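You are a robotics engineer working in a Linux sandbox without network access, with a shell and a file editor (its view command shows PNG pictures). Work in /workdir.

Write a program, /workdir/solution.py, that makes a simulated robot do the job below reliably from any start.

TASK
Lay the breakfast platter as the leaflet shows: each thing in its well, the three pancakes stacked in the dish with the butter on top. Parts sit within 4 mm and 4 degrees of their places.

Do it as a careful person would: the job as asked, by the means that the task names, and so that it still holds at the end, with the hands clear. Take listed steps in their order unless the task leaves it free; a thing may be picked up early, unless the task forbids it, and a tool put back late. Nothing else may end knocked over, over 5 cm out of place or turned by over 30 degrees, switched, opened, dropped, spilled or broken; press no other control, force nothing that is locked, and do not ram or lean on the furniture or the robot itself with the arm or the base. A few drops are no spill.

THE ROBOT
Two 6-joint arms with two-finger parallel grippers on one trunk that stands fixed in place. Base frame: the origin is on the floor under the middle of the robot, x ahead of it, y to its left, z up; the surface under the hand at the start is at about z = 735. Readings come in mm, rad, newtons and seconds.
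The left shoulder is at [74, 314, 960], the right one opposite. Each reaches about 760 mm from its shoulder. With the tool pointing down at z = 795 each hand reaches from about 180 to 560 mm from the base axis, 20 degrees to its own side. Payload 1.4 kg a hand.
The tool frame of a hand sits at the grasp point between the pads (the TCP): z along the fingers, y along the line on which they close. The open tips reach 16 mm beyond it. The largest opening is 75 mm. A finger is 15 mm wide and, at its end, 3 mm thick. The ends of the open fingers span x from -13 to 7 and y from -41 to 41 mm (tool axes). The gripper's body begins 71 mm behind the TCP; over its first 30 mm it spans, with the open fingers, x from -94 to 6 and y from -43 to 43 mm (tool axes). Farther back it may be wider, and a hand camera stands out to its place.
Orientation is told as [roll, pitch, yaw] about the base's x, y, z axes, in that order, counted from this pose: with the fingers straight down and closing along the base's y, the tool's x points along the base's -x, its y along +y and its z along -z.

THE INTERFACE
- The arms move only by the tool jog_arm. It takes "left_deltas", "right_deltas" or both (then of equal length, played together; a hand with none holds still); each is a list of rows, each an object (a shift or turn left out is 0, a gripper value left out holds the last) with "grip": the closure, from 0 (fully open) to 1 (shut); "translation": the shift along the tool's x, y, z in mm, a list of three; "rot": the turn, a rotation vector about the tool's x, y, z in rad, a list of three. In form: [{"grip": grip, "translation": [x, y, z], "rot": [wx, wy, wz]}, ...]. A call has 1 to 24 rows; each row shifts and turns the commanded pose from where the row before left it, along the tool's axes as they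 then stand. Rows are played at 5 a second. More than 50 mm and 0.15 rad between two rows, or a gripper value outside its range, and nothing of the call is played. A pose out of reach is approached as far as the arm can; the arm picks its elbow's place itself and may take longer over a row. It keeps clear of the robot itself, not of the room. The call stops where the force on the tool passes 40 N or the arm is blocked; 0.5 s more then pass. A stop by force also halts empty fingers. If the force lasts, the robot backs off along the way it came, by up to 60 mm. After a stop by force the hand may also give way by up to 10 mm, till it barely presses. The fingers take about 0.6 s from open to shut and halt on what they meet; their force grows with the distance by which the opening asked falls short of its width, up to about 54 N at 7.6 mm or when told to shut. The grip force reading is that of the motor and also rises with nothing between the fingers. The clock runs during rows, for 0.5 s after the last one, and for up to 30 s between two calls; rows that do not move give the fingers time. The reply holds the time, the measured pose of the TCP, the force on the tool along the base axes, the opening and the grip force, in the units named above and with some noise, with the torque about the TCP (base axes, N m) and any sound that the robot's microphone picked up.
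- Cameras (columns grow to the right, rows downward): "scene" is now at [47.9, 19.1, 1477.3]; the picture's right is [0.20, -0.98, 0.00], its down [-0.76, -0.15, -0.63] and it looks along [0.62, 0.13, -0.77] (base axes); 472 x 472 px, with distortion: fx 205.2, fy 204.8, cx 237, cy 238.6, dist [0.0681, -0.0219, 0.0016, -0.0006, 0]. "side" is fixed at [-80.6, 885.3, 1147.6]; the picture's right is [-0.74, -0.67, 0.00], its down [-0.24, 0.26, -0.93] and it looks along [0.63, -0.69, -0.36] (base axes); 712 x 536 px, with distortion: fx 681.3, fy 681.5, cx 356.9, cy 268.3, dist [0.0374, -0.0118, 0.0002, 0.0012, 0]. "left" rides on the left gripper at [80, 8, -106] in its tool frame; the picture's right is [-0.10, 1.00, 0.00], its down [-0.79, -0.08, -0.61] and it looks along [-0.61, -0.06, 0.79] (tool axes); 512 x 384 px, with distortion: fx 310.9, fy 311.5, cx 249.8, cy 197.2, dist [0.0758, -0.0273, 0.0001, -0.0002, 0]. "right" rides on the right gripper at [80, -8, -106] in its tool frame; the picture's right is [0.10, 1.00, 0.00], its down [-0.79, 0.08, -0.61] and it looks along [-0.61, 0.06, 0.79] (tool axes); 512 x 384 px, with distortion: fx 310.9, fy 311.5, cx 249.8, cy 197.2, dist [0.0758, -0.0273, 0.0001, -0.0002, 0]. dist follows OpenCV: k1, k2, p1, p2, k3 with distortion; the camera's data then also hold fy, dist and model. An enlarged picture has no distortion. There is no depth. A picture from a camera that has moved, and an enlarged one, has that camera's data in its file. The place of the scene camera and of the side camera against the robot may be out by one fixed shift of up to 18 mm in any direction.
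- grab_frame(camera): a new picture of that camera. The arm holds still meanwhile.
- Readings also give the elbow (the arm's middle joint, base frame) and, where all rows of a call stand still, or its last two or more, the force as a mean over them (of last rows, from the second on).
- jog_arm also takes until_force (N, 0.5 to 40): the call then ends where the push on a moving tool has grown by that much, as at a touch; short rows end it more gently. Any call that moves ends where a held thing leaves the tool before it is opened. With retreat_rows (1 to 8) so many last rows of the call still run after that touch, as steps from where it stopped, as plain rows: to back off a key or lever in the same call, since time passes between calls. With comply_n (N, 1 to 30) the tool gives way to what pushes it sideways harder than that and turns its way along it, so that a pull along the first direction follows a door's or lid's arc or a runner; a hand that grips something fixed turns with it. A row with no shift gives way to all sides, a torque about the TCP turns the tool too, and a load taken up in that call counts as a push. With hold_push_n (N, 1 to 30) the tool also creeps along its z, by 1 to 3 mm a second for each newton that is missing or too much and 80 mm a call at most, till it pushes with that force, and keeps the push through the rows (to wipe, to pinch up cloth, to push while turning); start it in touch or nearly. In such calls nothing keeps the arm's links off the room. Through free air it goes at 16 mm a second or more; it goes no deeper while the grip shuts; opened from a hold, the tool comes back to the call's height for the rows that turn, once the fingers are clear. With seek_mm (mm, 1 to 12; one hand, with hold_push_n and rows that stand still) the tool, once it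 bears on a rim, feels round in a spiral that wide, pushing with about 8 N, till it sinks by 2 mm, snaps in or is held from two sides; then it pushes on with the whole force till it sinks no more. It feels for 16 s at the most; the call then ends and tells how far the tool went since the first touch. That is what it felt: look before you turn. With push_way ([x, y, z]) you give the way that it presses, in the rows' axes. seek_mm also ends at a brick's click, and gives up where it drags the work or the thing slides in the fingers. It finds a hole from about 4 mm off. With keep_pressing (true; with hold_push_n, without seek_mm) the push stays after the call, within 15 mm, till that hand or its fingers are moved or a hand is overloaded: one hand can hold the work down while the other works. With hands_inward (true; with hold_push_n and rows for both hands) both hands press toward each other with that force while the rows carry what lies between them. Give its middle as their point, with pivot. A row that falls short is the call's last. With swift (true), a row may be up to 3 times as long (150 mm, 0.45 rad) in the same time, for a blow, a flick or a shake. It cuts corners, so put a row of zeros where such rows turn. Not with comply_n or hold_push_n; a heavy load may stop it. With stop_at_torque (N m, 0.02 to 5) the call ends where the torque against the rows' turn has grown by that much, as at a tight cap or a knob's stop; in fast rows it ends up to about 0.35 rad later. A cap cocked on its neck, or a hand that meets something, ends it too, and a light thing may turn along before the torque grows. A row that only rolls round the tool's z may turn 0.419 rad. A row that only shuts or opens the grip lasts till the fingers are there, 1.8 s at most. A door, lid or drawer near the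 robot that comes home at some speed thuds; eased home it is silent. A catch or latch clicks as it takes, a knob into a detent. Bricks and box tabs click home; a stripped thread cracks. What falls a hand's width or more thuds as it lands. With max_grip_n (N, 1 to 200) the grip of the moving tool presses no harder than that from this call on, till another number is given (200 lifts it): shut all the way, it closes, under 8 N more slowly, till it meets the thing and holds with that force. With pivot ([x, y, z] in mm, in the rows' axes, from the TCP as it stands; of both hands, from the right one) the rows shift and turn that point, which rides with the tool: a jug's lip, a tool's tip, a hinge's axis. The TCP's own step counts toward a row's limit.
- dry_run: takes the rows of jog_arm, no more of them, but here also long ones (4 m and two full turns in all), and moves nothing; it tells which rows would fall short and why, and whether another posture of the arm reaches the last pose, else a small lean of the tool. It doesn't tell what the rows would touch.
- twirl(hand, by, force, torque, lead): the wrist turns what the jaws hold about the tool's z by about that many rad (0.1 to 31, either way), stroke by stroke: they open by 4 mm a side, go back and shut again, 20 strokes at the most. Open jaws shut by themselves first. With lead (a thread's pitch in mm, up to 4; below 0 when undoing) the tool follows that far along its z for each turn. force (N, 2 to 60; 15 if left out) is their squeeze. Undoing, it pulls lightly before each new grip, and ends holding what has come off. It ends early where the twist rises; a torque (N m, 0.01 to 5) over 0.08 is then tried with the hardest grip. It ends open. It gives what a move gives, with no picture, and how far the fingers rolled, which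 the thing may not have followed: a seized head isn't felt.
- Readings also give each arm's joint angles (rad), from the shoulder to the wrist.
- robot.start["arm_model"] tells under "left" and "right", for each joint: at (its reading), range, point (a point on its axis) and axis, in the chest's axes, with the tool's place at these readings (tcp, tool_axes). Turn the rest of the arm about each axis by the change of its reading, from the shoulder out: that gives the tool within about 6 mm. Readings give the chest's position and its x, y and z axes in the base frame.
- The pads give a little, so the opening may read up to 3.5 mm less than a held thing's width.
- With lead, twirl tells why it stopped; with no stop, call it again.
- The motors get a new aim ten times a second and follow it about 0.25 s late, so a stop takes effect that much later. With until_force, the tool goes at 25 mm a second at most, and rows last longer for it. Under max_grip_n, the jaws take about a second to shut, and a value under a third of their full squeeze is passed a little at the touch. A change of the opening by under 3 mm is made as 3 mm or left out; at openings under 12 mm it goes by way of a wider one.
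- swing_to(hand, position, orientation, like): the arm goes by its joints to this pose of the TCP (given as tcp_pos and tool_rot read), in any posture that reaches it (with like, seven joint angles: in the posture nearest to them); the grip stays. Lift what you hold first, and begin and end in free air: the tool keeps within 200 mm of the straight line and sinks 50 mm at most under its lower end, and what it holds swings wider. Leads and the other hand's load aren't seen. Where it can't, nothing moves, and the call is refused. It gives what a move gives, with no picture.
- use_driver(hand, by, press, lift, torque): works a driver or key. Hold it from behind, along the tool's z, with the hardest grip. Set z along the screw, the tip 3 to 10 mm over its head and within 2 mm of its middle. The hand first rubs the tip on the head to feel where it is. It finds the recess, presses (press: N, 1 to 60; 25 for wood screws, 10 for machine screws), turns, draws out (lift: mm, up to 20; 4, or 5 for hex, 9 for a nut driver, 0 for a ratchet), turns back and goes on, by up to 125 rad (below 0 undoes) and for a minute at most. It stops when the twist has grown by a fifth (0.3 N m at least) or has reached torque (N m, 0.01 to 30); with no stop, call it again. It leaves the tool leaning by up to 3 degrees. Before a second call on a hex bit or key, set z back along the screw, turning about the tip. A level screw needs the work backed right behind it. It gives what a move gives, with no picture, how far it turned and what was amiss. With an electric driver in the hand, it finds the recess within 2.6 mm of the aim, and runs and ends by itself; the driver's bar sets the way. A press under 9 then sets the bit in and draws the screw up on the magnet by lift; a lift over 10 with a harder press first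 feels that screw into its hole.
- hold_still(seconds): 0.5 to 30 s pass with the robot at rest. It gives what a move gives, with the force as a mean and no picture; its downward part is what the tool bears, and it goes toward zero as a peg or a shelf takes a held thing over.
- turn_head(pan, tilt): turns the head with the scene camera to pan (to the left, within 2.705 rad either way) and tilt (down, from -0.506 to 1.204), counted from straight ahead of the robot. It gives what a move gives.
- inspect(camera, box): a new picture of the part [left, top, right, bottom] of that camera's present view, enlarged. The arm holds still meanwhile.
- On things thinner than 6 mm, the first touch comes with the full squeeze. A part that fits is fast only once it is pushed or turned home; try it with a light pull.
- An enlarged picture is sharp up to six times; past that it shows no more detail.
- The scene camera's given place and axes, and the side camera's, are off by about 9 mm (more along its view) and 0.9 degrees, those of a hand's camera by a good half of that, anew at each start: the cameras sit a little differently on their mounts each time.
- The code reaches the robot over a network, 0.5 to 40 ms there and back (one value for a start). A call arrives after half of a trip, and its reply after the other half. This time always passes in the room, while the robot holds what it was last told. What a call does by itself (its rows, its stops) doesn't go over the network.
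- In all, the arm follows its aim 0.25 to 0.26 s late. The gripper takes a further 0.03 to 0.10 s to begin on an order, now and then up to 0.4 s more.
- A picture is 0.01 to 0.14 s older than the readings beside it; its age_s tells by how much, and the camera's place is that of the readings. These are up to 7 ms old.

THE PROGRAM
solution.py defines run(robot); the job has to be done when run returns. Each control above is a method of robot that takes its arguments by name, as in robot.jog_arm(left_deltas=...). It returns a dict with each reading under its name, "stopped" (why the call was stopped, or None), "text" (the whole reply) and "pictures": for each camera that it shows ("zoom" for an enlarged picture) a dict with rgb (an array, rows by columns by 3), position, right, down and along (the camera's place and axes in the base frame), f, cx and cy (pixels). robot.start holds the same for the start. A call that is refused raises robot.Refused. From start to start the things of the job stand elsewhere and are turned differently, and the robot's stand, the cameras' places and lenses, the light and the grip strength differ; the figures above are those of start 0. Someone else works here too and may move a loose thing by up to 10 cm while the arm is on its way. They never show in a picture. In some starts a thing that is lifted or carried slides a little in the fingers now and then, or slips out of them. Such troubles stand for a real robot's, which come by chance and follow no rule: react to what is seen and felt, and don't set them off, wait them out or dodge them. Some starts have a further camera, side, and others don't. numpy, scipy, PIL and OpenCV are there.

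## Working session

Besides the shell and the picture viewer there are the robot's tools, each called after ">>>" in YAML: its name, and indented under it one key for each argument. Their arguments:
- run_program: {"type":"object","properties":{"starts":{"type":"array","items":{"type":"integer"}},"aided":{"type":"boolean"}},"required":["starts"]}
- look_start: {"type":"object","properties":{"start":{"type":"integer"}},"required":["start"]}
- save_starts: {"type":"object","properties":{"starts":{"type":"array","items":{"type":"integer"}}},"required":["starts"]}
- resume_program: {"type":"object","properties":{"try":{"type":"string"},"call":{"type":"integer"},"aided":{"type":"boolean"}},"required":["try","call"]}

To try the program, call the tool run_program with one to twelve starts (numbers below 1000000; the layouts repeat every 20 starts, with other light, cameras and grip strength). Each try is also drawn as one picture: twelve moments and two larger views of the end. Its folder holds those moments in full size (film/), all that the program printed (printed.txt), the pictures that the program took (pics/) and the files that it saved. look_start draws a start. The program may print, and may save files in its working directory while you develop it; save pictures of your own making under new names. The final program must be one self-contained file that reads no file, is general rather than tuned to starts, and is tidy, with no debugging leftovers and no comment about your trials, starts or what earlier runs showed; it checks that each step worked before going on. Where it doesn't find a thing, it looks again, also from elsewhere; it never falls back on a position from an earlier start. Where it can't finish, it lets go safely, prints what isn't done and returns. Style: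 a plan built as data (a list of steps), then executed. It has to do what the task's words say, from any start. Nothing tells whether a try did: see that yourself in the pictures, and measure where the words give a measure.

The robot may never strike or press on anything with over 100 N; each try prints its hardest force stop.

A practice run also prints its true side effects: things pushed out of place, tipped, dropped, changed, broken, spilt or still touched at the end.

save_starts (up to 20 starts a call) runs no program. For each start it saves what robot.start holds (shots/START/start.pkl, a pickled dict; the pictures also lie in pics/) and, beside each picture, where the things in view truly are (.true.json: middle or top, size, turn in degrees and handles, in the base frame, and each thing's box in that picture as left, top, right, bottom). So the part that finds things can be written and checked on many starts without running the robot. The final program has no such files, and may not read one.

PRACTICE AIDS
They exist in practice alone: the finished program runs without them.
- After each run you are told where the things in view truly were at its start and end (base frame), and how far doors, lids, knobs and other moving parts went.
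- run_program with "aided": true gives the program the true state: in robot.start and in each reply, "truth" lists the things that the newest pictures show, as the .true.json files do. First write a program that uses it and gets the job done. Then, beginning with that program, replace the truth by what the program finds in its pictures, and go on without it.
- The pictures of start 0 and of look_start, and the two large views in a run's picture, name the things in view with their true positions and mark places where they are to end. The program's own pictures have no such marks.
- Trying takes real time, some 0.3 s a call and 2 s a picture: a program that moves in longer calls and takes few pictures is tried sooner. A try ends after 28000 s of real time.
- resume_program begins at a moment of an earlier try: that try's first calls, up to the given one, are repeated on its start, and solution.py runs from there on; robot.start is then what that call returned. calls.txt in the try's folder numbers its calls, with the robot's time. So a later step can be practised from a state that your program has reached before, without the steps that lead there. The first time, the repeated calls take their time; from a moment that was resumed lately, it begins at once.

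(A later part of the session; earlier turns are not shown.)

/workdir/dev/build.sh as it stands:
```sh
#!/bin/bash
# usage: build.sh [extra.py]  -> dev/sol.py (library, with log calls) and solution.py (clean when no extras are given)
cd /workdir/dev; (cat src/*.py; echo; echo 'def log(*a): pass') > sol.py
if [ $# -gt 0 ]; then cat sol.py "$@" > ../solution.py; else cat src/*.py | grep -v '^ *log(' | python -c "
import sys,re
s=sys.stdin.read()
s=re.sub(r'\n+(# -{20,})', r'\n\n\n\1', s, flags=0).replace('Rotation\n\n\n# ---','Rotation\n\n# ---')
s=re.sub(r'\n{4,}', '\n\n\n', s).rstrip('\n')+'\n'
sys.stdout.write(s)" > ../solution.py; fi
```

```bash
cd /workdir/dev; cat src/k_plan.py src/l_job.py | tail -c +29001
```

```text
   with suppress(Trouble):
            self.study(thing)
            self.survey()
        if thing.pose is not None and not thing.views:
            thing.lose()

    def recover(self):
        """Free the hands and bring them into open air; a load is first lowered onto what is under it."""
        for arm in self.arms.values():
            if not arm.parked:
                with suppress(Trouble):
                    if arm.load is not None:
                        thing, bottom = arm.load, apply(arm.tool @ arm.held, arm.load.shape.points)
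                        arm.go_straight(shifted(arm.tool, -max(Room(self.world, thing).gap(bottom, 0), 0) * UP))
                        thing.pose = arm.tool @ arm.held
                with suppress(Trouble):
                    arm.open_to(min(arm.opening + 14, FULL_OPENING))
                    arm.rise(60)

    def lay(self):
        """Go through the plan, and again if a look at the whole shows that something is amiss."""
        for _ in range(ROUNDS):
            for step in self.steps:
                step.tries = TRIES
            for step in iter(self.next_step, None):
                self.work_on(step)
            with suppress(Trouble):
                self.survey()
            if all(self.done(step) for step in self.steps):
                break

    def finish(self):
        """Take the hands clear, and tell how the job stands."""
        with suppress(self.robot.Refused):
            self.recover()
        for arm in self.arms.values():
            with suppress(Trouble, self.robot.Refused):
                self.park(arm)
        undone = [step.kind for step in self.steps if not self.done(step)]
        print('Not in its place: ' + ', '.join(undone) if undone else 'The platter is laid.')


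def run(robot):
    job = Job(robot)
    try:
        job.prepare()
        job.lay()
    except (Trouble, robot.Refused) as trouble:
        print(f'Giving up: {trouble}')
    job.finish()
```

```bash
cd /workdir/dev; cat src/i_planner.py; diff -r src031 src | head -150
```

```text
# ---------------------------------------------------------------- planning

CLUTTER_TOP = TABLE + 125
MOVE_COST = 3.
# Spare opening, room around the fingers, whether unknown things count, and the cost of doing without.
CLEARANCES = ((4, 0, False, 7), (4, 2, False, 2), (9, 2, False, 1), (9, 4, False, .8), (18, 4, False, .6),
              (18, 10, False, .4), (9, 2, True, 2.5))
GRAZE = 2.5         # how far the fingertips may be aimed into a surface if there is no other way
SLIDE = 30.         # how far a load may slide down in the fingers unnoticed
# Sideways bows of a path in mm: of its whole length, and of its two halves against each other.
BOWS = np.array(list(product(range(-200, 201, 20), range(-80, 81, 20))))


class Room:
    """What a hand has to keep clear of."""

    def __init__(self, world, without=None):
        self.world, self.heights, self.failures = world, world.heights(without), world.failures

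        def slab(margin):
            covered = (np.abs(grid_in(world.slab.pose)) < np.add((155, 440), margin)).all(-1)
            return covered * np.float32(world.slab.pose[2, 3] + 30 + margin)
        self.solid = np.maximum.reduce([self.heights, world.leaflet, slab(4)])
        self.feared = np.maximum.reduce([self.solid, slab(14), world.clutter * np.float32(CLUTTER_TOP)])
        self.front, self.grown = world.slab.pose[0, 3] + 155, {}

    @cached_property
    def hazard(self):
        """How bad it would be to drop something at each place: the taller what stands there, the worse; also off the table."""
        standing = self.feared - self.world.ground
        hazard = np.minimum(standing / 25, .4) + np.minimum(standing / 45, 2) ** 2
        hazard = np.maximum(hazard, 2 * ~self.world.on_table.reshape(hazard.shape))
        return cv2.GaussianBlur(cv2.dilate(hazard, disc(14)), (0, 0), 12 / CELL).reshape(-1)

    def gap(self, points, margin, feared=False):
        """The least height of the points above anything within `margin` mm of them."""
        if (margin, feared) not in self.grown:
            self.grown[margin, feared] = cv2.dilate(self.feared if feared else self.solid, disc(margin)).reshape(-1)
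        return (points[..., 2] - self.grown[margin, feared][cells(points)]).min(-1)

    def hand_gap(self, hand, q, T, opening, margin, feared=False):
        """The same for a whole hand; its body and wrist are given more room than its fingers."""
        return np.minimum.reduce([self.gap(finger_points(T, opening), margin, feared),
                                  self.gap(apply(T, BODY_POINTS), margin + 6, feared) - margin - 2,
                                  self.gap(motor_centres(hand, q, T), margin + 36, feared) - MOTOR_RADIUS - margin])


def posture(model, T):
    """Joint angles for tool poses, and a cost for lying near the arm's limits: infinite beyond them."""
    q, spare = joints_for(model.hand, inverse(model.base()) @ T)
    slack = np.minimum(q - model.values[2] - JOINT_RANGE[0], JOINT_RANGE[1] - q + model.values[2]).min(-1)
    cost = np.maximum(45 - spare, 0) / 25 + np.maximum(25 - spare, 0) / 6 + np.maximum(.25 - slack, 0) * 6
    return q, np.where((spare > 4) & (slack > .08), cost, np.inf)


def strain(model, T, width, room):
    """How awkward it is to hold something of that width with the tool at each of the poses T."""
    q, cost = posture(model, T)
    tilt = np.arccos(np.clip(-T[..., 2, 2], -1, 1)) / DEG
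    ok = np.isfinite(cost) & (tilt < 63) & (np.abs(T[..., 2, 1]) < .5)
    width = np.broadcast_to(width, cost.shape)
    ok[ok] = room.hand_gap(model.hand, q[ok], T[ok], width[ok] + 4, 0) > -GRAZE
    q, T, tilt, width = q[ok], T[ok], tilt[ok], width[ok]
    extra = (tilt / 40) ** 2 + (np.maximum(tilt - 35, 0) / 15) ** 2 + 5 * np.abs(T[:, 2, 1])
    for spare, margin, feared, price in CLEARANCES:
        extra += price * (room.hand_gap(model.hand, q, T, np.minimum(width + spare, FULL_OPENING), margin, feared) < .8)
    for hand, tool in room.failures:
        extra += 2.5 * (hand == model.hand) * (angle_between(tool, T) < .35) * (np.linalg.norm((T - tool)[:, :3, 3], axis=1) < 30)
    gap = trunk_gap(model.hand, q - model.bend(q))
    cost[ok] += np.where(gap > 0, extra + np.maximum(22 - gap, 0) / 6, np.inf)
    return np.where(ok, cost, np.inf)


def way_out(T):
    """A direction that leads straight out from between the fingers: upward, and close to the robot also away from it."""
    way = np.array([np.clip((235 - T[0, 3]) / 100, 0, .45), 0, 1])
    return unit(way - (way @ T[:3, 1]) * T[:3, 1])


def levelled(T, depth=8.):
    """Tool poses turned about their pads until the fingers close on a level line."""
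    y = unit(T[..., :3, 1] * (1, 1, 0))
    z = unit(T[..., :3, 2] - y * (y * T[..., :3, 2]).sum(-1, keepdims=True))
    level = T.copy()
    level[..., :3, :] = np.stack([np.cross(y, z), y, z, T[..., :3, 3] + depth * (T[..., :3, 2] - z)], -1)
    return level


LYING = spun([rot_y(np.pi / 2)], 12)
# How each kind may be put down on the way; upright if it is not listed.
RESTING_ATTITUDES = {'cup': spun(FLAT, 12) + spun([rot_y(-np.pi / 2) @ rot_z(a * DEG) for a in (-124, 0, 124)], 6),
                     'butter': spun(FLAT, 4, np.pi / 2), 'fork': spun(FLAT, 12), 'spoon': spun(FLAT, 12),
                     'napkin': LYING, 'cruet': FLAT + LYING, 'pot': FLAT + LYING, 'egg cup': FLAT + LYING,
                     'egg': spun([rot_y(1.85)], 12)}
# The cost of putting a thing down on its side.
RISK_OF_ROLLING = {'egg': 4., 'cruet': .7, 'cup': 12., 'pot': 25., 'egg cup': 12.}


def cradled(cup, world):
    """The poses in which an egg cup holds an egg that does not point up yet."""
    if cup.pose[2, 2] < .99 or not world.on_platter(cup.pose):
        return []
    return [(pose(R, cup.pose[:3, 3] + (34.4 - 3 * R[2, 2] ** 2) * UP + 4.6 * R[:, 2]), 0.)
            for R in tilts((25, 8), (50, 12), (75, 12))]


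def resting_places(world, thing, room, count=14):
    """Poses, well spread, at which a thing can be left for a moment; each with a cost."""
    shape, platter = thing.shape, world.platter
    high, low = cv2.dilate(room.feared, disc(8)).reshape(-1), cv2.erode(room.heights, disc(8)).reshape(-1)
    spots = apply(platter, np.insert(np.mgrid[-170:171:10, -400:401:10].reshape(2, -1).T, 2, 0, axis=1).astype(float))
    places = [place for cup in world.others() if thing.kind == 'egg' and cup.kind == 'egg cup' for place in cradled(cup, world)]
    for R in RESTING_ATTITUDES.get(thing.kind, FLAT):
        points = shape.points[:150] @ R.T
        lift = -(shape.vertices @ R[2]).min()
        under = cells(spots[:, None] + points)
        level = high[under].max(1)
        flat = (level - low[under].min(1) < .5) & (level < PLATTER_TOP + 1) & world.on_table[under].all(1)
        free = np.c_[spots[flat, :2], level[flat]]
        chosen = []
        if len(free):
            aside = np.abs(free[:, 1] - platter[1, 3])
            nearest = 60 + aside.max() - aside
            while len(chosen) < count and nearest.max() > 30:
                chosen.append(free[nearest.argmax()])
                nearest = np.minimum(nearest, np.linalg.norm(free - chosen[-1], axis=1) * (1.3 - aside / 500))
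        risk = RISK_OF_ROLLING.get(thing.kind, 0.) * (R[2, 2] < .5)
        places += [(pose(R, spot + lift * UP), risk) for spot in chosen]
    return places


@dataclass
class Move:
    """One pick and place: the hand, the tool's pose in the thing's frame, and where the thing is to go."""
    hand: str
    grasp: np.ndarray
    held: np.ndarray            # the thing's pose in the tool's frame once the fingers have shut
    width: float
    target: np.ndarray
    final: bool


def plan_move(world, models, thing, goal, ready=None):
    """The first move of the easiest way to the goal, or to any resting place if there is no goal.

    `ready` is a hand that hovers over the thing, with its tool's pose; grasps close to that are preferred.
    """
    room, table = Room(world, thing), GRASPS[thing.kind]

    def strains(tools, spare=0):
        return np.array([strain(models[hand], tools, table.width + spare, room) for hand in SIDES])

    def release_strains(tools):
        """The load never sits in the fingers just as planned: a release costs more if that can spoil it."""
        return strains(tools) + 3 * np.isinf(sum(strains(tools @ pose(rot_y(a)), 2) for a in (-3 * DEG, 3 * DEG)))

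    tools = thing.pose @ table.poses
    slant = np.abs(tools[..., 2, 1])
    pick = np.hstack([strains(tools, 3), strains(levelled(tools), 3 + 12 * slant) + np.where(slant < .6, 12 * slant, np.inf)])
    pick, tools = pick + table.cost, np.vstack([tools, levelled(tools)])
    if ready is not None:
        pick[list(SIDES).index(ready[0])] -= np.maximum(1.2 - 2 * angle_between(ready[1], tools), 0)
    places = [] if goal is None else [(goal, 0.)]
    put = np.array([1.3 * release_strains(T @ table.poses).min(1) for T, _ in places]).reshape((-1,) + pick[:, 0].shape)
    if goal is None or (pick.min(1) + put[0]).min() > MOVE_COST + 2:
        here, end = thing.pose[:3, 3], (thing.pose if goal is None else goal)[:3, 3]
        stops = [(T, risk + (np.linalg.norm(T[:3, 3] - (here, end), axis=1).sum() - np.linalg.norm(end - here)) / 500)
                 for T, risk in resting_places(world, thing, room)]
        there = np.array([strains(T @ table.poses, 3).min(1) + risk / 2 for T, risk in stops]).reshape((-1,) + put.shape[1:])
        onward = np.zeros(len(stops)) if goal is None else np.full(len(stops), np.inf)
        for _ in range(0 if goal is None else 3):
            best = np.concatenate([put, there + onward[:, None, None]]).min(0)
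            onward = (there + table.cost + best).min((1, 2)) + MOVE_COST
        places, put = places + stops, np.concatenate([put, there + onward[:, None, None]])
    total = pick.min(1) + put
    if not np.isfinite(total).any():
        raise Hopeless(f'no way to move the {thing.kind}')
    place, hand, grasp = np.unravel_index(total.argmin(), total.shape)
    variant, target = pick[hand, :, grasp].argmin(), places[place][0]
    log('cost', total.min())
    return Move(list(SIDES)[hand], inverse(thing.pose) @ tools[variant, grasp],
                inverse(table.poses[variant % len(table.poses), grasp]), table.width[grasp], target, target is goal)


def viewpoints(model, room, target, distance, leans, margin=16):
    """Tool poses in free air from which the hand's camera sees a point ahead of the fingers; their joint angles; costs."""
    mount = model.mount()
    sight = mount[:3, :3] @ unit(np.array([0, -.27, 1]))
    upright = pose(aligning(DOWN @ sight, -UP) @ DOWN)
    upright[:3, 3] = distance * UP - upright[:3, :3] @ mount[:3, 3]
    T = np.array([pose(lean @ rot_z(roll), target) for lean in leans for roll in around(18)]) @ upright
    q, cost = posture(model, T)
    ok = np.isfinite(cost) & (T[:, 2, 2] < -.3)
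    ok[ok] = room.hand_gap(model.hand, q[ok], T[ok], FULL_OPENING, margin, True) > margin
    ok[ok] = trunk_gap(model.hand, q[ok] - model.values[2]) > 15
    return T[ok], q[ok], cost[ok]


def within_reach(model, T):
    """Tool poses drawn toward the shoulder, and turned at the wrist, as far as is needed to reach them."""
    base = model.base()
    for _ in range(3):
        lack = np.maximum(5 - joints_for(model.hand, inverse(base) @ T)[1], 0)
        wrist = T[..., :3, 3] - T[..., :3, :3] @ WRIST_TO_TCP
        T = shifted(T, unit((shoulder(model.hand) - wrist) * (1, 1, 0)) * lack[..., None])
    q = np.clip(joints_for(model.hand, inverse(base) @ T)[0], *(JOINT_RANGE + model.values[2] + [[.06], [-.06]]))
    return base @ forward(model.hand, q)


def crossing(model, start, end, level):
    """Tool poses from one pose to another; with `level`, such that a load turns about the vertical where it can."""
    hand, base, t = model.hand, model.base(), np.linspace(0, 1, 25)[:, None]
    q0, q1 = (joints_for(hand, inverse(base) @ T)[0] for T in (start, end))
    path = base @ forward(hand, q0 + t * (q1 - q0))
    change = end[:3, :3] @ start[:3, :3].T
    yaw = 2 * np.arctan2(change[1, 0] - change[0, 1], 1 + np.trace(change))
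    for spin in sorted(yaw + np.array([-2, 0, 2]) * np.pi, key=abs) if level else ():
        rest, even = turn_of(rot_z(-spin) @ change), path.copy()
        even[:, :3, :3] = [rot_z(spin * s) @ turn(rest * s) @ start[:3, :3] for s in t.ravel()]
        q, cost = posture(model, within_reach(model, even))
        if np.isfinite(cost[2:-2]).all() and np.abs(np.diff(q, axis=0)).max() < .5:
            return even
    return path


def arch(heights):
    """The lowest curve over each row of heights that does not sag anywhere."""
    i, j, k = np.ogrid[(slice(heights.shape[-1]),) * 3]
    chords = heights[..., i] + (heights[..., j] - heights[..., i]) * (k - i) / np.maximum(j - i, 1)
    return np.where((i <= k) & (k <= j), chords, -np.inf).max((-3, -2))


def way_over(model, room, start, end, opening, load=None, margin=16):
    """Three legs of tool poses: up, across just above everything on the way, and down.

    A load stays in front of the robot, and goes round what would suffer if it fell.
    """
    def joints(T):
        return joints_for(model.hand, inverse(model.base()) @ T)[0]

    def headroom(T):
        gap = room.hand_gap(model.hand, joints(T), T, opening, margin, True)
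        return gap if load is None else np.minimum(gap, room.gap(apply(T, load), margin, True) - SLIDE)

    across = direct = crossing(model, start, end, load is not None)
    if load is not None:
        bows = BOWS @ np.sin(np.outer((1, 2), np.linspace(0, np.pi, len(direct))))
        across = pose(direct[:, :3, :3], direct[:, :3, 3] + bows[..., None] * unit(np.cross(UP, (end - start)[:3, 3])))
        across[..., 0, 3] += arch(np.maximum(room.front + margin - apply(across, load)[..., 0].min(-1), 0))
    for _ in range(2):
        across[..., 2, 3] = arch(across[..., 2, 3] + np.maximum(margin - headroom(across), 0))
        across = within_reach(model, across)
    if load is not None:
        points, q = apply(across, load), joints(across)
        risk = room.hazard[cells(points)].mean(-1) + (points[..., 2].min(-1) - TABLE) / 300
        length = np.linalg.norm(np.gradient(across[..., :3, 3], axis=1), axis=-1)
        awkward = [headroom(across) < margin - 4, trunk_gap(model.hand, q - model.values[2]) < 15,
                   angle_between(across, direct) > .1, np.abs(np.gradient(q, axis=1)).max(-1) > .25]
        cost = length * risk + 100 * sum(awkward) + np.minimum(posture(model, across)[1], 5)
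        log('bow', BOWS[cost.sum(1).argmin()], cost.sum(1)[len(BOWS) // 2], cost.sum(1).min())
        across = across[cost.sum(1).argmin()]
    up, down = (within_reach(model, np.array([shifted(T, share * (top - T)[:3, 3]) for share in np.linspace(0, 1, 6)]))
                for T, top in ((start, across[0]), (end, across[-1])))
    return [up, across, down[::-1]]

diff -r src031/a_geometry.py src/a_geometry.py
10c10
< from functools import partial
---
> from functools import cached_property, partial
diff -r src031/g_world.py src/g_world.py
11c11
< LEAST_GRADE = {'egg': CLEAR}                        # from near by; the wood's grain can pass for a faint egg
---
> WOOD_LIKE = ('egg', 'cruet')                        # kinds for which wood and its shadows can pass
94a95
>     hidden: bool = False        # whether it is only presumed to lie under another thing
103c104
<         self.last_seen, self.pose, self.views = self.pose[:3, 3], None, []
---
>         self.last_seen, self.pose, self.views, self.hidden = self.pose[:3, 3], None, [], False
151a153,168
>     def beneath_others(self, thing):
>         """The poses that a thing would have right under each of the things that lie on it, the lowest first."""
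>         above = sorted(self.upon(thing), key=lambda other: other.pose[2, 3])
>         return [shifted(thing.pose, (other.pose - thing.pose)[:3, 3] * (1, 1, 0)) for other in above]
> 
>     def miss(self, thing):
>         """A thing that does not show where it was is lost; but a pancake may be hidden under the next one."""
>         if any(thing.kind == other.kind for other in self.upon(thing)):
>             thing.pose, thing.views, thing.hidden = self.beneath_others(thing)[0], [], True
>         else:
>             thing.lose()
> 
>     def least_grade(self, thing, T):
>         """How good a fit from near by has to be to be believed."""
>         return CLEAR if thing.kind in WOOD_LIKE or self.clutter.reshape(-1)[cells(T[:3, 3])] else FOUND
> 
408c425
<         fit = self.fit(thing, T, [view], reaches, prior, fussy=.4)
---
>         fit = best_of(self.fit(thing, start, [view], reaches, prior, fussy=.4) for start in [T] + self.beneath_others(thing))
diff -r src031/i_planner.py src/i_planner.py
11a12,13
> # Sideways bows of a path in mm: of its whole length, and of its two halves against each other.
> BOWS = np.array(list(product(range(-200, 201, 20), range(-80, 81, 20))))
18c20
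<         self.heights, self.failures = world.heights(without), world.failures
---
>         self.world, self.heights, self.failures = world, world.heights(without), world.failures
26a29,36
>     @cached_property
>     def hazard(self):
>         """How bad it would be to drop something at each place: the taller what stands there, the worse; also off the table."""
>         standing = self.feared - self.world.ground
>         hazard = np.minimum(standing / 25, .4) + np.minimum(standing / 45, 2) ** 2
>         hazard = np.maximum(hazard, 2 * ~self.world.on_table.reshape(hazard.shape))
>         return cv2.GaussianBlur(cv2.dilate(hazard, disc(14)), (0, 0), 12 / CELL).reshape(-1)
> 
158c168,170
<         stops = resting_places(world, thing, room)
---
>         here, end = thing.pose[:3, 3], (thing.pose if goal is None else goal)[:3, 3]
>         stops = [(T, risk + (np.linalg.norm(T[:3, 3] - (here, end), axis=1).sum() - np.linalg.norm(end - here)) / 500)
>                  for T, risk in resting_places(world, thing, room)]
217,220c229,232
<     """The lowest curve over these heights that does not sag anywhere."""
<     i, j, k = np.ogrid[(slice(len(heights)),) * 3]
<     chords = heights[i] + (heights[j] - heights[i]) * (k - i) / np.maximum(j - i, 1)
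<     return np.where((i <= k) & (k <= j), chords, -np.inf).max((0, 1))
---
>     """The lowest curve over each row of heights that does not sag anywhere."""
>     i, j, k = np.ogrid[(slice(heights.shape[-1]),) * 3]
>     chords = heights[..., i] + (heights[..., j] - heights[..., i]) * (k - i) / np.maximum(j - i, 1)
>     return np.where((i <= k) & (k <= j), chords, -np.inf).max((-3, -2))
224,225c236,247
<     """Three legs of tool poses: up, across just above everything on the way, and down. A load stays in front of the robot."""
<     across = crossing(model, start, end, load is not None)
---
>     """Three legs of tool poses: up, across just above everything on the way, and down.
> 
>     A load stays in front of the robot, and goes round what would suffer if it fell.
>     """
>     def joints(T):
>         return joints_for(model.hand, inverse(model.base()) @ T)[0]
> 
>     def headroom(T):
>         gap = room.hand_gap(model.hand, joints(T), T, opening, margin, True)
>         return gap if load is None else np.minimum(gap, room.gap(apply(T, load), margin, True) - SLIDE)
> 
>     across = direct = crossing(model, start, end, load is not None)
227c249,251
<         across[:, 0, 3] += arch(np.maximum(room.front + margin - apply(across, load)[..., 0].min(1), 0))
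---
>         bows = BOWS @ np.sin(np.outer((1, 2), np.linspace(0, np.pi, len(direct))))
>         across = pose(direct[:, :3, :3], direct[:, :3, 3] + bows[..., None] * unit(np.cross(UP, (end - start)[:3, 3])))
>         across[..., 0, 3] += arch(np.maximum(room.front + margin - apply(across, load)[..., 0].min(-1), 0))
229,233c253
<         q = joints_for(model.hand, inverse(model.base()) @ across)[0]
<         gap = room.hand_gap(model.hand, q, across, opening, margin, True)
<         if load is not None:
<             gap = np.minimum(gap, room.gap(apply(across, load), margin, True) - SLIDE)
<         across[:, 2, 3] = arch(across[:, 2, 3] + np.maximum(margin - gap, 0))
---
>         across[..., 2, 3] = arch(across[..., 2, 3] + np.maximum(margin - headroom(across), 0))
234a255,263
>     if load is not None:
>         points, q = apply(across, load), joints(across)
>         risk = room.hazard[cells(points)].mean(-1) + (points[..., 2].min(-1) - TABLE) / 300
>         length = np.linalg.norm(np.gradient(across[..., :3, 3], axis=1), axis=-1)
>         awkward = [headroom(across) < margin - 4, trunk_gap(model.hand, q - model.values[2]) < 15,
>                    angle_between(across, direct) > .1, np.abs(np.gradient(q, axis=1)).max(-1) > .25]
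>         cost = length * risk + 100 * sum(awkward) + np.minimum(posture(model, across)[1], 5)
>         log('bow', BOWS[cost.sum(1).argmin()], cost.sum(1)[len(BOWS) // 2], cost.sum(1).min())
>         across = across[cost.sum(1).argmin()]
237a267
> 
diff -r src031/l_job.py src/l_job.py
237c237
<         if fit.grade < .4 or max(fit.grade, joint.grade) < LEAST_GRADE.get(thing.kind, FOUND):
---
>         if fit.grade < .4 or max(fit.grade, joint.grade) < world.least_grade(thing, joint.pose):
239c239
<             thing.lose()
---
>             world.miss(thing)
242c242
<         thing.pose, thing.views = joint.pose, views
---
>         thing.pose, thing.views, thing.hidden = joint.pose, views, False
312c312
<         if step.thing is None or step.thing.pose is None:
---
>         if step.thing is None or step.thing.pose is None or step.thing.hidden:
482c482
<         """Give a step the nearest thing of its kind that no earlier step has."""
---
>         """Give a step the nearest thing of its kind that no earlier step has. A lost one counts as near: it may be in the way."""
485c485
<         step.thing = min(free, key=lambda thing: np.inf if thing.pose is None else np.linalg.norm((thing.pose - place)[:3, 3]))
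---
>         step.thing = min(free, key=lambda thing: 10 if thing.pose is None else np.linalg.norm((thing.pose - place)[:3, 3]))
```

```bash
cd /workdir; ls runs | tail -30; grep -h -o "measure.*cruet.*" runs/02[4-9]*/printed.txt | head -3; cat dev/hook.py | head -60
```

```text
029_start64
029_start67
029_start69
029_start70
029_start72
029_start74
029_start75
029_start77
030_start80
030_start81
030_start82
030_start83
030_start85
030_start86
030_start88
030_start91
031_start84
031_start87
031_start89
031_start90
031_start92
031_start93
031_start94
031_start95
032_start41
032_start42
032_start46
032_start48
032_start51
032_start93


# ---- dev hook
import pickle, time, traceback, sys
np.set_printoptions(precision=1, suppress=True, linewidth=220)
CALLS = []; LINES = []; REPLAY = False
def fmt(a):
    if isinstance(a, Thing): return a.kind
    if isinstance(a, Fit): return 'p%s z%s g%.2f m%s s%s' % (a.pose[:3, 3], np.array2string(a.pose[:3, 2], precision=2), a.grade, ','.join('%.2f' % x for x in a.match), ','.join('%.2f' % x for x in a.sight))
    if isinstance(a, (float, np.floating)): return '%.2f' % a
    if isinstance(a, tuple): return ' '.join(map(fmt, a))
    return str(a)
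def log(*a): LINES.append('[%d] ' % len(CALLS) + ' '.join(map(fmt, a)))
_print = print
def print(*a): log('PRINT', *a); _print(*a)
class Spy:
    def __init__(s, robot): s.r = robot; s.start = robot.start; s.Refused = robot.Refused
    def __getattr__(s, name):
        def call(**k):
            try: r = getattr(s.r, name)(**k)
            except s.r.Refused as e: CALLS.append((name, k, {'refused': str(e)})); raise
            d = dict(r); d['pictures'] = {c: dict(p, rgb=cv2.imencode('.png', np.ascontiguousarray(p['rgb']))[1]) for c, p in (r.get('pictures') or {}).items()}
            CALLS.append((name, k, d)); return r
        return call
_run = run
def run(robot):
    t0 = time.time()
    try: _run(Spy(robot))
    except Exception: log(traceback.format_exc()); _print(traceback.format_exc()[-900:])
    log('end', 'real %.0f' % (time.time() - t0), 'MB', __import__('resource').getrusage(0).ru_maxrss // 1024)
    if not REPLAY:
        pickle.dump((dict(robot.start), CALLS), open('calls.pkl', 'wb')); open('log.txt', 'w').write('\n'.join(LINES) + '\n')
```

```bash
cd /workdir; for f in runs/02[3-9]*/log.txt runs/032*/log.txt; do grep -H "measure cruet" $f | awk '{for(i=1;i<=NF;i++) if ($i ~ /^g[01]\./) {g=substr($i,2); if (g<0.72) print}}'; done | cut -c1-220
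```

```text
runs/026_start44/log.txt:[311] measure cruet p[370.6 -81.6 785.6] z[0.01 0.89 0.46] g0.65 m0.97 s0.20
runs/026_start44/log.txt:[319] measure cruet p[281.9 -94.5 796.7] z[0.03 0.11 0.99] g0.69 m0.70 s0.29
runs/026_start44/log.txt:[323] measure cruet p[ 170.5 -281.8  770.6] z[ 0.3  -0.88  0.37] g0.60 m0.60 s0.43
runs/026_start44/log.txt:[329] measure cruet p[ 161.2 -282.8  767.2] z[ 0.15 -0.94  0.29] g0.35 m0.35 s0.82
runs/026_start55/log.txt:[297] measure cruet p[ 664.2 -635.5  756. ] z[-0.05  1.   -0.01] g0.61 m0.61 s0.87
runs/032_start42/log.txt:[263] measure cruet p[656.9 627.4 778.9] z[-0.74  0.18  0.65] g0.56 m0.55,0.57 s1.00,0.93
runs/032_start42/log.txt:[277] measure cruet p[663.6 637.8 774.1] z[-0.76  0.36  0.55] g0.56 m0.56 s1.00
runs/032_start42/log.txt:[279] measure cruet p[734.5 636.2 756.6] z[-0.74  0.67 -0.  ] g0.26 m0.56 s1.00
runs/032_start42/log.txt:[329] measure cruet p[313.3 208.5 770.8] z[-0.02 -0.99 -0.1 ] g0.56 m0.47,0.61 s0.57,1.00
runs/032_start42/log.txt:[340] measure cruet p[309.9 202.9 778.8] z[ 0.   -0.78 -0.63] g0.48 m0.48 s0.93
runs/032_start42/log.txt:[353] measure cruet p[301.3 221.8 772. ] z[-0.07 -0.92 -0.38] g0.18 m0.18 s0.67
runs/032_start48/log.txt:[434] measure cruet p[ 732.  -472.5  755.7] z[ 0.47 -0.88  0.  ] g0.66 m0.72,0.61 s0.48,0.55
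runs/032_start48/log.txt:[445] measure cruet p[ 726.4 -472.3  756.3] z[ 0.47 -0.88 -0.  ] g0.56 m0.64,0.53,0.53 s0.49,0.56,0.75
runs/032_start48/log.txt:[464] measure cruet p[ 731.4 -477.   756.1] z[ 0.49 -0.87  0.01] g0.53 m0.57,0.50,0.52 s0.60,0.77,1.00
runs/032_start48/log.txt:[466] measure cruet p[ 743.3 -479.9  756. ] z[ 0.49 -0.87 -0.01] g0.43 m0.46,0.42,0.43 s0.82,0.97,1.00
```

```bash
cd /workdir; bash dev/build.sh; awk 'length>130' solution.py | head; python -m pyflakes solution.py 2>&1 | head; cp solution.py dev/clean033.py; bash dev/build.sh hook.py snap.py; python -c "import solution"; cat dev/snap.py | head -40
```

```text
python3.13: No module named pyflakes
# ---- dev snapshots
import zlib
SNAPS = []
_vinit = View.__init__
def _vi(s, p, c): _vinit(s, p, c); s.idx = len(CALLS)
View.__init__ = _vi
import io
class _P(pickle.Pickler):
    def persistent_id(s, o):
        if isinstance(o, Spy): return ('robot',)
        if isinstance(o, View): return ('view', id(o), o.idx, o.camera, o.pose, o.slack, o.blockers)
        if isinstance(o, type) and o.__name__ in ('Job', 'Arm', 'ArmModel', 'World', 'Thing', 'Step', 'Move', 'Fit'): return ('class', o.__name__)
def _wrap(cls, name):
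    f = getattr(cls, name)
    def g(s, *a, **k):
        b = io.BytesIO(); _P(b).dump((s, a, k)); SNAPS.append((len(CALLS), name, zlib.compress(b.getvalue(), 1)))
        return f(s, *a, **k)
    setattr(cls, name, g)
for _n in ('measure', 'measure_held', 'spot', 'anchor', 'pick', 'approach', 'deliver', 'survey'):
    if hasattr(Job, _n): _wrap(Job, _n)
_run2 = run
def run(robot):
    try: _run2(robot)
    finally:
        if not REPLAY: pickle.dump(SNAPS, open('snaps.pkl', 'wb'))
```

>>> run_program:
  starts: [113,96,97,98,99,102,106,114]
  aided: true

```text
start 113: the program ran to its end; ended at 1529 s after 674 calls; force stops 0; side effects: none; picture: runs/033_start113/film.png
truly, at the start (base frame, mm): breakfast platter middle [515.0, 75.0, 742.0], turned -90.0 degrees; blue pancake dish middle [666.0, 456.0, 756.0], turned 16.0 degrees; mini pancake middle [483.0, 461.0, 755.0], turned -79.0 degrees; mini pancake middle [437.0, 305.0, 755.0], turned -103.0 degrees; mini pancake middle [392.0, 470.0, 755.0], turned 164.0 degrees; butter cube middle [463.0, 531.0, 747.0], turned -90.0 degrees; white egg cup middle [514.0, 365.0, 762.0], turned 17.0 degrees; boiled egg middle [652.0, 206.0, 754.0], turned 25.0 degrees; blue coffee cup middle [601.0, -186.0, 772.0], turned -117.0 degrees; corked syrup cruet middle [397.0, -347.0, 788.0], turned 85.0 degrees; white jam pot middle [671.0, -367.0, 760.0], turned -15.0 degrees; jam pot lid middle [494.0, -362.0, 756.0], turned 20.0 degrees; rolled red napkin middle [425.0, -170.0, 759.0], turned -87.0 degrees; dessert fork middle [428.0, -230.0, 751.0], turned -85.0 degrees; egg spoon middle [430.0, -286.0, 751.0], turned -89.0 degrees; green prep board middle [495.0, 403.0, 746.0], turned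 -90.0 degrees
truly, at the end (base frame, mm): breakfast platter middle [515.0, 75.0, 742.0], turned -90.0 degrees; blue pancake dish middle [475.0, 74.0, 758.0], turned 20.0 degrees; mini pancake middle [474.0, 75.0, 787.0], turned 30.0 degrees; mini pancake middle [475.0, 75.0, 763.0], turned -106.0 degrees; mini pancake middle [475.0, 77.0, 811.0], turned -111.0 degrees; butter cube middle [475.0, 75.0, 830.0], turned 91.0 degrees; white egg cup middle [576.0, -60.0, 764.0], turned -99.0 degrees; boiled egg middle [576.0, -60.0, 800.0], turned 23.0 degrees; blue coffee cup middle [452.0, -77.0, 774.0], turned -90.0 degrees; corked syrup cruet middle [589.0, 33.0, 790.0], turned -146.0 degrees; white jam pot middle [588.0, 115.0, 765.0], turned -46.0 degrees; jam pot lid middle [588.0, 115.0, 792.0], turned 97.0 degrees; rolled red napkin middle [493.0, 221.0, 762.0], turned -90.0 degrees; dessert fork middle [485.0, 169.0, 753.0], turned -90.0 degrees; egg spoon middle [485.0, -13.0, 753.0], turned -90.0 degrees; green prep board middle [495.0, 403.0, 746.0], turned -90.0 degrees
cup: the cup is not where it was
The platter is laid.

start 96: the program ran to its end; ended at 1415 s after 602 calls; force stops 0; side effects: none; picture: runs/033_start96/film.png
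truly, at the start (base frame, mm): breakfast platter middle [470.0, -79.0, 742.0], turned -90.0 degrees; blue pancake dish middle [516.0, 339.0, 756.0], turned -90.0 degrees; mini pancake middle [384.0, 333.0, 755.0], turned -89.0 degrees; mini pancake middle [513.0, 226.0, 755.0], turned -174.0 degrees; mini pancake middle [294.0, 365.0, 755.0], turned -32.0 degrees; butter cube middle [299.0, 222.0, 750.0], turned -79.0 degrees; white egg cup middle [408.0, 164.0, 762.0], turned 84.0 degrees; boiled egg middle [592.0, 110.0, 756.0], turned -148.0 degrees; blue coffee cup middle [555.0, -346.0, 772.0], turned 99.0 degrees; corked syrup cruet middle [407.0, -499.0, 788.0], turned 87.0 degrees; white jam pot middle [594.0, -451.0, 763.0], turned 7.0 degrees; jam pot lid middle [582.0, -527.0, 756.0], turned 21.0 degrees; rolled red napkin middle [392.0, -313.0, 759.0], turned -93.0 degrees; dessert fork middle [389.0, -373.0, 751.0], turned -91.0 degrees; egg spoon middle [385.0, -429.0, 751.0], turned -95.0 degrees; green prep board middle [449.0, -404.0, 739.0], turned -93.0 degrees
truly, at the end (base frame, mm): breakfast platter middle [470.0, -79.0, 742.0], turned -90.0 degrees; blue pancake dish middle [430.0, -80.0, 758.0], turned 138.0 degrees; mini pancake middle [427.0, -79.0, 787.0], turned 178.0 degrees; mini pancake middle [428.0, -79.0, 763.0], turned 99.0 degrees; mini pancake middle [428.0, -79.0, 811.0], turned 50.0 degrees; butter cube middle [428.0, -78.0, 830.0], turned -90.0 degrees; white egg cup middle [531.0, -213.0, 764.0], turned 1.0 degrees; boiled egg middle [531.0, -213.0, 800.0], turned -86.0 degrees; blue coffee cup middle [406.0, -229.0, 774.0], turned -90.0 degrees; corked syrup cruet middle [543.0, -122.0, 790.0], turned 110.0 degrees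; white jam pot middle [543.0, -40.0, 765.0], turned 35.0 degrees; jam pot lid middle [543.0, -40.0, 792.0], turned 72.0 degrees; rolled red napkin middle [450.0, 67.0, 762.0], turned -90.0 degrees; dessert fork middle [441.0, 13.0, 753.0], turned -90.0 degrees; egg spoon middle [441.0, -165.0, 753.0], turned -90.0 degrees; green prep board middle [449.0, -404.0, 739.0], turned -93.0 degrees
The platter is laid.

start 97: the program ran to its end; ended at 1504 s after 693 calls; force stops 0; side effects: none; picture: runs/033_start97/film.png
truly, at the start (base frame, mm): breakfast platter middle [446.0, 74.0, 742.0], turned -90.0 degrees; blue pancake dish middle [598.0, 478.0, 756.0], turned -105.0 degrees; mini pancake middle [423.0, 533.0, 754.0], turned -79.0 degrees; mini pancake middle [419.0, 354.0, 755.0], turned 66.0 degrees; mini pancake middle [314.0, 531.0, 754.0], turned 45.0 degrees; butter cube middle [308.0, 347.0, 750.0], turned 9.0 degrees; white egg cup middle [503.0, 348.0, 762.0], turned 175.0 degrees; boiled egg middle [605.0, 244.0, 755.0], turned 34.0 degrees; blue coffee cup middle [591.0, -203.0, 772.0], turned -174.0 degrees; corked syrup cruet middle [604.0, -342.0, 788.0], turned 53.0 degrees; white jam pot middle [508.0, -262.0, 763.0], turned 81.0 degrees; jam pot lid middle [418.0, -370.0, 756.0], turned -60.0 degrees; rolled red napkin middle [383.0, -165.0, 759.0], turned -90.0 degrees; dessert fork middle [383.0, -225.0, 751.0], turned -88.0 degrees; egg spoon middle [383.0, -281.0, 751.0], turned -92.0 degrees; wooden crank knob middle [560.0, -540.0, 753.0], turned -90.0 degrees
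truly, at the end (base frame, mm): breakfast platter middle [446.0, 74.0, 742.0], turned -90.0 degrees; blue pancake dish middle [406.0, 73.0, 758.0], turned 21.0 degrees; mini pancake middle [406.0, 73.0, 787.0], turned 51.0 degrees; mini pancake middle [407.0, 74.0, 763.0], turned 62.0 degrees; mini pancake middle [406.0, 75.0, 811.0], turned 175.0 degrees; butter cube middle [406.0, 75.0, 830.0], turned -1.0 degrees; white egg cup middle [508.0, -60.0, 764.0], turned 105.0 degrees; boiled egg middle [508.0, -60.0, 800.0], turned -136.0 degrees; blue coffee cup middle [384.0, -77.0, 774.0], turned -87.0 degrees; corked syrup cruet middle [519.0, 31.0, 790.0], turned 33.0 degrees; white jam pot middle [519.0, 114.0, 765.0], turned -49.0 degrees; jam pot lid middle [519.0, 113.0, 792.0], turned 82.0 degrees; rolled red napkin middle [425.0, 221.0, 762.0], turned -89.0 degrees; dessert fork middle [417.0, 166.0, 753.0], turned -90.0 degrees; egg spoon middle [418.0, -14.0, 753.0], turned -90.0 degrees; green prep board middle [441.0, 409.0, 746.0], turned -89.0 degrees
cup: the right arm stopped: stopped in row 6 (right hand): the held thing left the tool; the commanded pose is now the measured one
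The platter is laid.

start 98: the program ran to its end; ended at 1105 s after 508 calls; force stops 0; side effects: none; picture: runs/033_start98/film.png
truly, at the start (base frame, mm): breakfast platter middle [422.0, -23.0, 742.0], turned -89.0 degrees; blue pancake dish middle [531.0, 354.0, 756.0], turned -99.0 degrees; mini pancake middle [395.0, 380.0, 755.0], turned 89.0 degrees; mini pancake middle [302.0, 268.0, 755.0], turned -36.0 degrees; mini pancake middle [287.0, 435.0, 753.0], turned 163.0 degrees; butter cube middle [246.0, 198.0, 750.0], turned -159.0 degrees; white egg cup middle [395.0, 198.0, 762.0], turned 85.0 degrees; boiled egg middle [402.0, 124.0, 772.0], turned 71.0 degrees; blue coffee cup middle [525.0, -287.0, 772.0], turned 165.0 degrees; corked syrup cruet middle [518.0, -375.0, 788.0], turned -88.0 degrees; white jam pot middle [496.0, -485.0, 761.0], turned -39.0 degrees; jam pot lid middle [359.0, -454.0, 756.0], turned 37.0 degrees; rolled red napkin middle [330.0, -274.0, 759.0], turned -88.0 degrees; dessert fork middle [332.0, -334.0, 751.0], turned -86.0 degrees; egg spoon middle [334.0, -390.0, 751.0], turned -90.0 degrees; pump collar middle [510.0, 564.0, 744.0], turned -90.0 degrees
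truly, at the end (base frame, mm): breakfast platter middle [422.0, -23.0, 742.0], turned -89.0 degrees; blue pancake dish middle [381.0, -24.0, 758.0], turned -99.0 degrees; mini pancake middle [382.0, -25.0, 787.0], turned -137.0 degrees; mini pancake middle [384.0, -25.0, 763.0], turned -35.0 degrees; mini pancake middle [382.0, -25.0, 811.0], turned -78.0 degrees; butter cube middle [381.0, -23.0, 830.0], turned -179.0 degrees; white egg cup middle [486.0, -157.0, 764.0], turned 70.0 degrees; boiled egg middle [486.0, -157.0, 801.0], turned 95.0 degrees; blue coffee cup middle [362.0, -175.0, 774.0], turned -88.0 degrees; corked syrup cruet middle [495.0, -64.0, 790.0], turned -84.0 degrees; white jam pot middle [494.0, 17.0, 765.0], turned 114.0 degrees; jam pot lid middle [494.0, 17.0, 792.0], turned 71.0 degrees; rolled red napkin middle [397.0, 122.0, 762.0], turned -88.0 degrees; dessert fork middle [391.0, 68.0, 753.0], turned -90.0 degrees; egg spoon middle [395.0, -111.0, 753.0], turned -89.0 degrees; green prep board middle [395.0, -360.0, 739.0], turned -88.0 degrees
The platter is laid.

start 99: the program ran to its end; ended at 1199 s after 558 calls; force stops 0; side effects: none; picture: runs/033_start99/film.png
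truly, at the start (base frame, mm): breakfast platter middle [420.0, 28.0, 742.0], turned -91.0 degrees; blue pancake dish middle [532.0, 440.0, 756.0], turned -38.0 degrees; mini pancake middle [358.0, 445.0, 755.0], turned 82.0 degrees; mini pancake middle [374.0, 352.0, 755.0], turned 13.0 degrees; mini pancake middle [276.0, 458.0, 755.0], turned -119.0 degrees; butter cube middle [246.0, 325.0, 750.0], turned 132.0 degrees; white egg cup middle [271.0, 257.0, 762.0], turned -72.0 degrees; boiled egg middle [513.0, 275.0, 774.0], turned -90.0 degrees; blue coffee cup middle [508.0, -240.0, 772.0], turned -120.0 degrees; corked syrup cruet middle [622.0, -385.0, 756.0], turned 92.0 degrees; white jam pot middle [456.0, -329.0, 763.0], turned -82.0 degrees; jam pot lid middle [339.0, -436.0, 753.0], turned -42.0 degrees; rolled red napkin middle [367.0, -201.0, 759.0], turned 81.0 degrees; dessert fork middle [333.0, -275.0, 751.0], turned -88.0 degrees; egg spoon middle [333.0, -331.0, 751.0], turned -92.0 degrees; green prep board middle [395.0, -303.0, 739.0], turned -90.0 degrees
truly, at the end (base frame, mm): breakfast platter middle [420.0, 28.0, 742.0], turned -91.0 degrees; blue pancake dish middle [380.0, 29.0, 758.0], turned -37.0 degrees; mini pancake middle [381.0, 29.0, 787.0], turned 80.0 degrees; mini pancake middle [380.0, 28.0, 763.0], turned 113.0 degrees; mini pancake middle [382.0, 29.0, 811.0], turned -135.0 degrees; butter cube middle [380.0, 27.0, 830.0], turned 0.0 degrees; white egg cup middle [481.0, -107.0, 764.0], turned -29.0 degrees; boiled egg middle [481.0, -107.0, 801.0], turned -71.0 degrees; blue coffee cup middle [355.0, -122.0, 774.0], turned -90.0 degrees; corked syrup cruet middle [492.0, -15.0, 790.0], turned 46.0 degrees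; white jam pot middle [494.0, 66.0, 765.0], turned 24.0 degrees; jam pot lid middle [494.0, 65.0, 792.0], turned 82.0 degrees; rolled red napkin middle [400.0, 175.0, 762.0], turned 90.0 degrees; dessert fork middle [392.0, 121.0, 753.0], turned -91.0 degrees; egg spoon middle [390.0, -61.0, 753.0], turned -90.0 degrees; green prep board middle [395.0, 353.0, 746.0], turned -90.0 degrees
The platter is laid.

start 102: the program ran to its end; ended at 1350 s after 615 calls; force stops 0; side effects: none; picture: runs/033_start102/film.png
truly, at the start (base frame, mm): breakfast platter middle [413.0, 66.0, 742.0], turned -90.0 degrees; blue pancake dish middle [489.0, 510.0, 756.0], turned 67.0 degrees; mini pancake middle [357.0, 477.0, 755.0], turned -90.0 degrees; mini pancake middle [350.0, 385.0, 755.0], turned -20.0 degrees; mini pancake middle [261.0, 503.0, 755.0], turned 27.0 degrees; butter cube middle [270.0, 368.0, 750.0], turned -80.0 degrees; white egg cup middle [458.0, 344.0, 762.0], turned -178.0 degrees; boiled egg middle [580.0, 197.0, 755.0], turned -79.0 degrees; blue coffee cup middle [511.0, -196.0, 772.0], turned 175.0 degrees; corked syrup cruet middle [469.0, -281.0, 788.0], turned -21.0 degrees; white jam pot middle [542.0, -358.0, 763.0], turned 86.0 degrees; jam pot lid middle [304.0, -361.0, 756.0], turned -67.0 degrees; rolled red napkin middle [297.0, -175.0, 759.0], turned -94.0 degrees; dessert fork middle [327.0, -227.0, 751.0], turned -88.0 degrees; egg spoon middle [327.0, -283.0, 751.0], turned -92.0 degrees; wooden crank knob middle [510.0, -540.0, 753.0], turned -90.0 degrees
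truly, at the end (base frame, mm): breakfast platter middle [413.0, 66.0, 742.0], turned -90.0 degrees; blue pancake dish middle [373.0, 67.0, 758.0], turned 57.0 degrees; mini pancake middle [374.0, 67.0, 787.0], turned -106.0 degrees; mini pancake middle [375.0, 67.0, 763.0], turned -16.0 degrees; mini pancake middle [374.0, 66.0, 811.0], turned 10.0 degrees; butter cube middle [372.0, 65.0, 830.0], turned -89.0 degrees; white egg cup middle [475.0, -68.0, 764.0], turned 12.0 degrees; boiled egg middle [475.0, -68.0, 801.0], turned 169.0 degrees; blue coffee cup middle [350.0, -85.0, 774.0], turned -90.0 degrees; corked syrup cruet middle [486.0, 24.0, 790.0], turned -80.0 degrees; white jam pot middle [486.0, 106.0, 765.0], turned -168.0 degrees; jam pot lid middle [486.0, 106.0, 792.0], turned 34.0 degrees; rolled red napkin middle [391.0, 213.0, 762.0], turned 90.0 degrees; dessert fork middle [383.0, 160.0, 753.0], turned -90.0 degrees; egg spoon middle [385.0, -23.0, 753.0], turned -90.0 degrees; green prep board middle [395.0, 403.0, 746.0], turned -90.0 degrees
spoon: the spoon cannot be put there the way it is held
spoon: the spoon cannot be put there the way it is held
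The platter is laid.

start 106: the program ran to its end; ended at 1409 s after 649 calls; force stops 0; side effects: breakfast butter broken; picture: runs/033_start106/film.png
truly, at the start (base frame, mm): breakfast platter middle [465.0, -25.0, 742.0], turned -90.0 degrees; blue pancake dish middle [601.0, 408.0, 756.0], turned 72.0 degrees; mini pancake middle [414.0, 379.0, 755.0], turned -93.0 degrees; mini pancake middle [400.0, 246.0, 755.0], turned 88.0 degrees; mini pancake middle [295.0, 219.0, 755.0], turned 85.0 degrees; butter cube middle [485.0, 366.0, 750.0], turned 164.0 degrees; white egg cup middle [476.0, 217.0, 762.0], turned -93.0 degrees; boiled egg middle [562.0, 219.0, 774.0], turned -93.0 degrees; blue coffee cup middle [600.0, -291.0, 772.0], turned 16.0 degrees; corked syrup cruet middle [567.0, -373.0, 788.0], turned -90.0 degrees; white jam pot middle [546.0, -450.0, 763.0], turned 120.0 degrees; jam pot lid middle [393.0, -454.0, 756.0], turned -25.0 degrees; rolled red napkin middle [399.0, -242.0, 759.0], turned 92.0 degrees; dessert fork middle [429.0, -299.0, 751.0], turned 87.0 degrees; egg spoon middle [383.0, -381.0, 751.0], turned -92.0 degrees; pump collar middle [560.0, 564.0, 744.0], turned -90.0 degrees
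truly, at the end (base frame, mm): breakfast platter middle [465.0, -25.0, 742.0], turned -90.0 degrees; blue pancake dish middle [424.0, -24.0, 758.0], turned -14.0 degrees; mini pancake middle [424.0, -26.0, 811.0], turned -6.0 degrees; mini pancake middle [425.0, -26.0, 763.0], turned -149.0 degrees; mini pancake middle [426.0, -26.0, 787.0], turned -157.0 degrees; butter cube middle [423.0, -25.0, 830.0], turned -180.0 degrees; white egg cup middle [526.0, -160.0, 764.0], turned -114.0 degrees; boiled egg middle [526.0, -160.0, 801.0], turned -40.0 degrees; blue coffee cup middle [402.0, -175.0, 774.0], turned -89.0 degrees; corked syrup cruet middle [538.0, -67.0, 790.0], turned -76.0 degrees; white jam pot middle [538.0, 16.0, 765.0], turned -125.0 degrees; jam pot lid middle [538.0, 15.0, 792.0], turned 87.0 degrees; rolled red napkin middle [444.0, 121.0, 762.0], turned 90.0 degrees; dessert fork middle [435.0, 69.0, 753.0], turned -90.0 degrees; egg spoon middle [436.0, -113.0, 753.0], turned -90.0 degrees; green prep board middle [445.0, -353.0, 739.0], turned -90.0 degrees
butter: the fingers did not close on the butter as expected
The platter is laid.

start 114: the program ran to its end; ended at 1255 s after 569 calls; force stops 0; side effects: none; picture: runs/033_start114/film.png
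truly, at the start (base frame, mm): breakfast platter middle [365.0, 25.0, 742.0], turned -90.0 degrees; blue pancake dish middle [460.0, 418.0, 756.0], turned -29.0 degrees; mini pancake middle [308.0, 429.0, 755.0], turned -90.0 degrees; mini pancake middle [252.0, 318.0, 755.0], turned 63.0 degrees; mini pancake middle [197.0, 431.0, 755.0], turned 103.0 degrees; butter cube middle [200.0, 250.0, 750.0], turned -172.0 degrees; white egg cup middle [377.0, 270.0, 762.0], turned -90.0 degrees; boiled egg middle [537.0, 235.0, 755.0], turned 110.0 degrees; blue coffee cup middle [466.0, -245.0, 772.0], turned -122.0 degrees; corked syrup cruet middle [342.0, -417.0, 788.0], turned 111.0 degrees; white jam pot middle [463.0, -424.0, 763.0], turned -157.0 degrees; jam pot lid middle [244.0, -415.0, 756.0], turned -1.0 degrees; rolled red napkin middle [319.0, -211.0, 759.0], turned 89.0 degrees; dessert fork middle [320.0, -281.0, 751.0], turned -88.0 degrees; egg spoon middle [287.0, -330.0, 751.0], turned -94.0 degrees; green prep board middle [350.0, -304.0, 739.0], turned -92.0 degrees
truly, at the end (base frame, mm): breakfast platter middle [365.0, 25.0, 742.0], turned -90.0 degrees; blue pancake dish middle [324.0, 25.0, 758.0], turned -26.0 degrees; mini pancake middle [327.0, 26.0, 787.0], turned -106.0 degrees; mini pancake middle [325.0, 24.0, 763.0], turned -163.0 degrees; mini pancake middle [327.0, 25.0, 811.0], turned 114.0 degrees; butter cube middle [326.0, 25.0, 830.0], turned 179.0 degrees; white egg cup middle [427.0, -109.0, 764.0], turned 124.0 degrees; boiled egg middle [427.0, -109.0, 801.0], turned 102.0 degrees; blue coffee cup middle [302.0, -127.0, 774.0], turned -90.0 degrees; corked syrup cruet middle [438.0, -18.0, 790.0], turned -150.0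 degrees; white jam pot middle [438.0, 64.0, 765.0], turned -62.0 degrees; jam pot lid middle [438.0, 63.0, 792.0], turned -152.0 degrees; rolled red napkin middle [343.0, 171.0, 764.0], turned 93.0 degrees; dessert fork middle [336.0, 117.0, 753.0], turned -90.0 degrees; egg spoon middle [335.0, -64.0, 753.0], turned -89.0 degrees; green prep board middle [345.0, 354.0, 746.0], turned -90.0 degrees
napkin: the right arm stopped: stopped in row 13 (right hand): the held thing left the tool; the commanded pose is now the measured one
The platter is laid.
```

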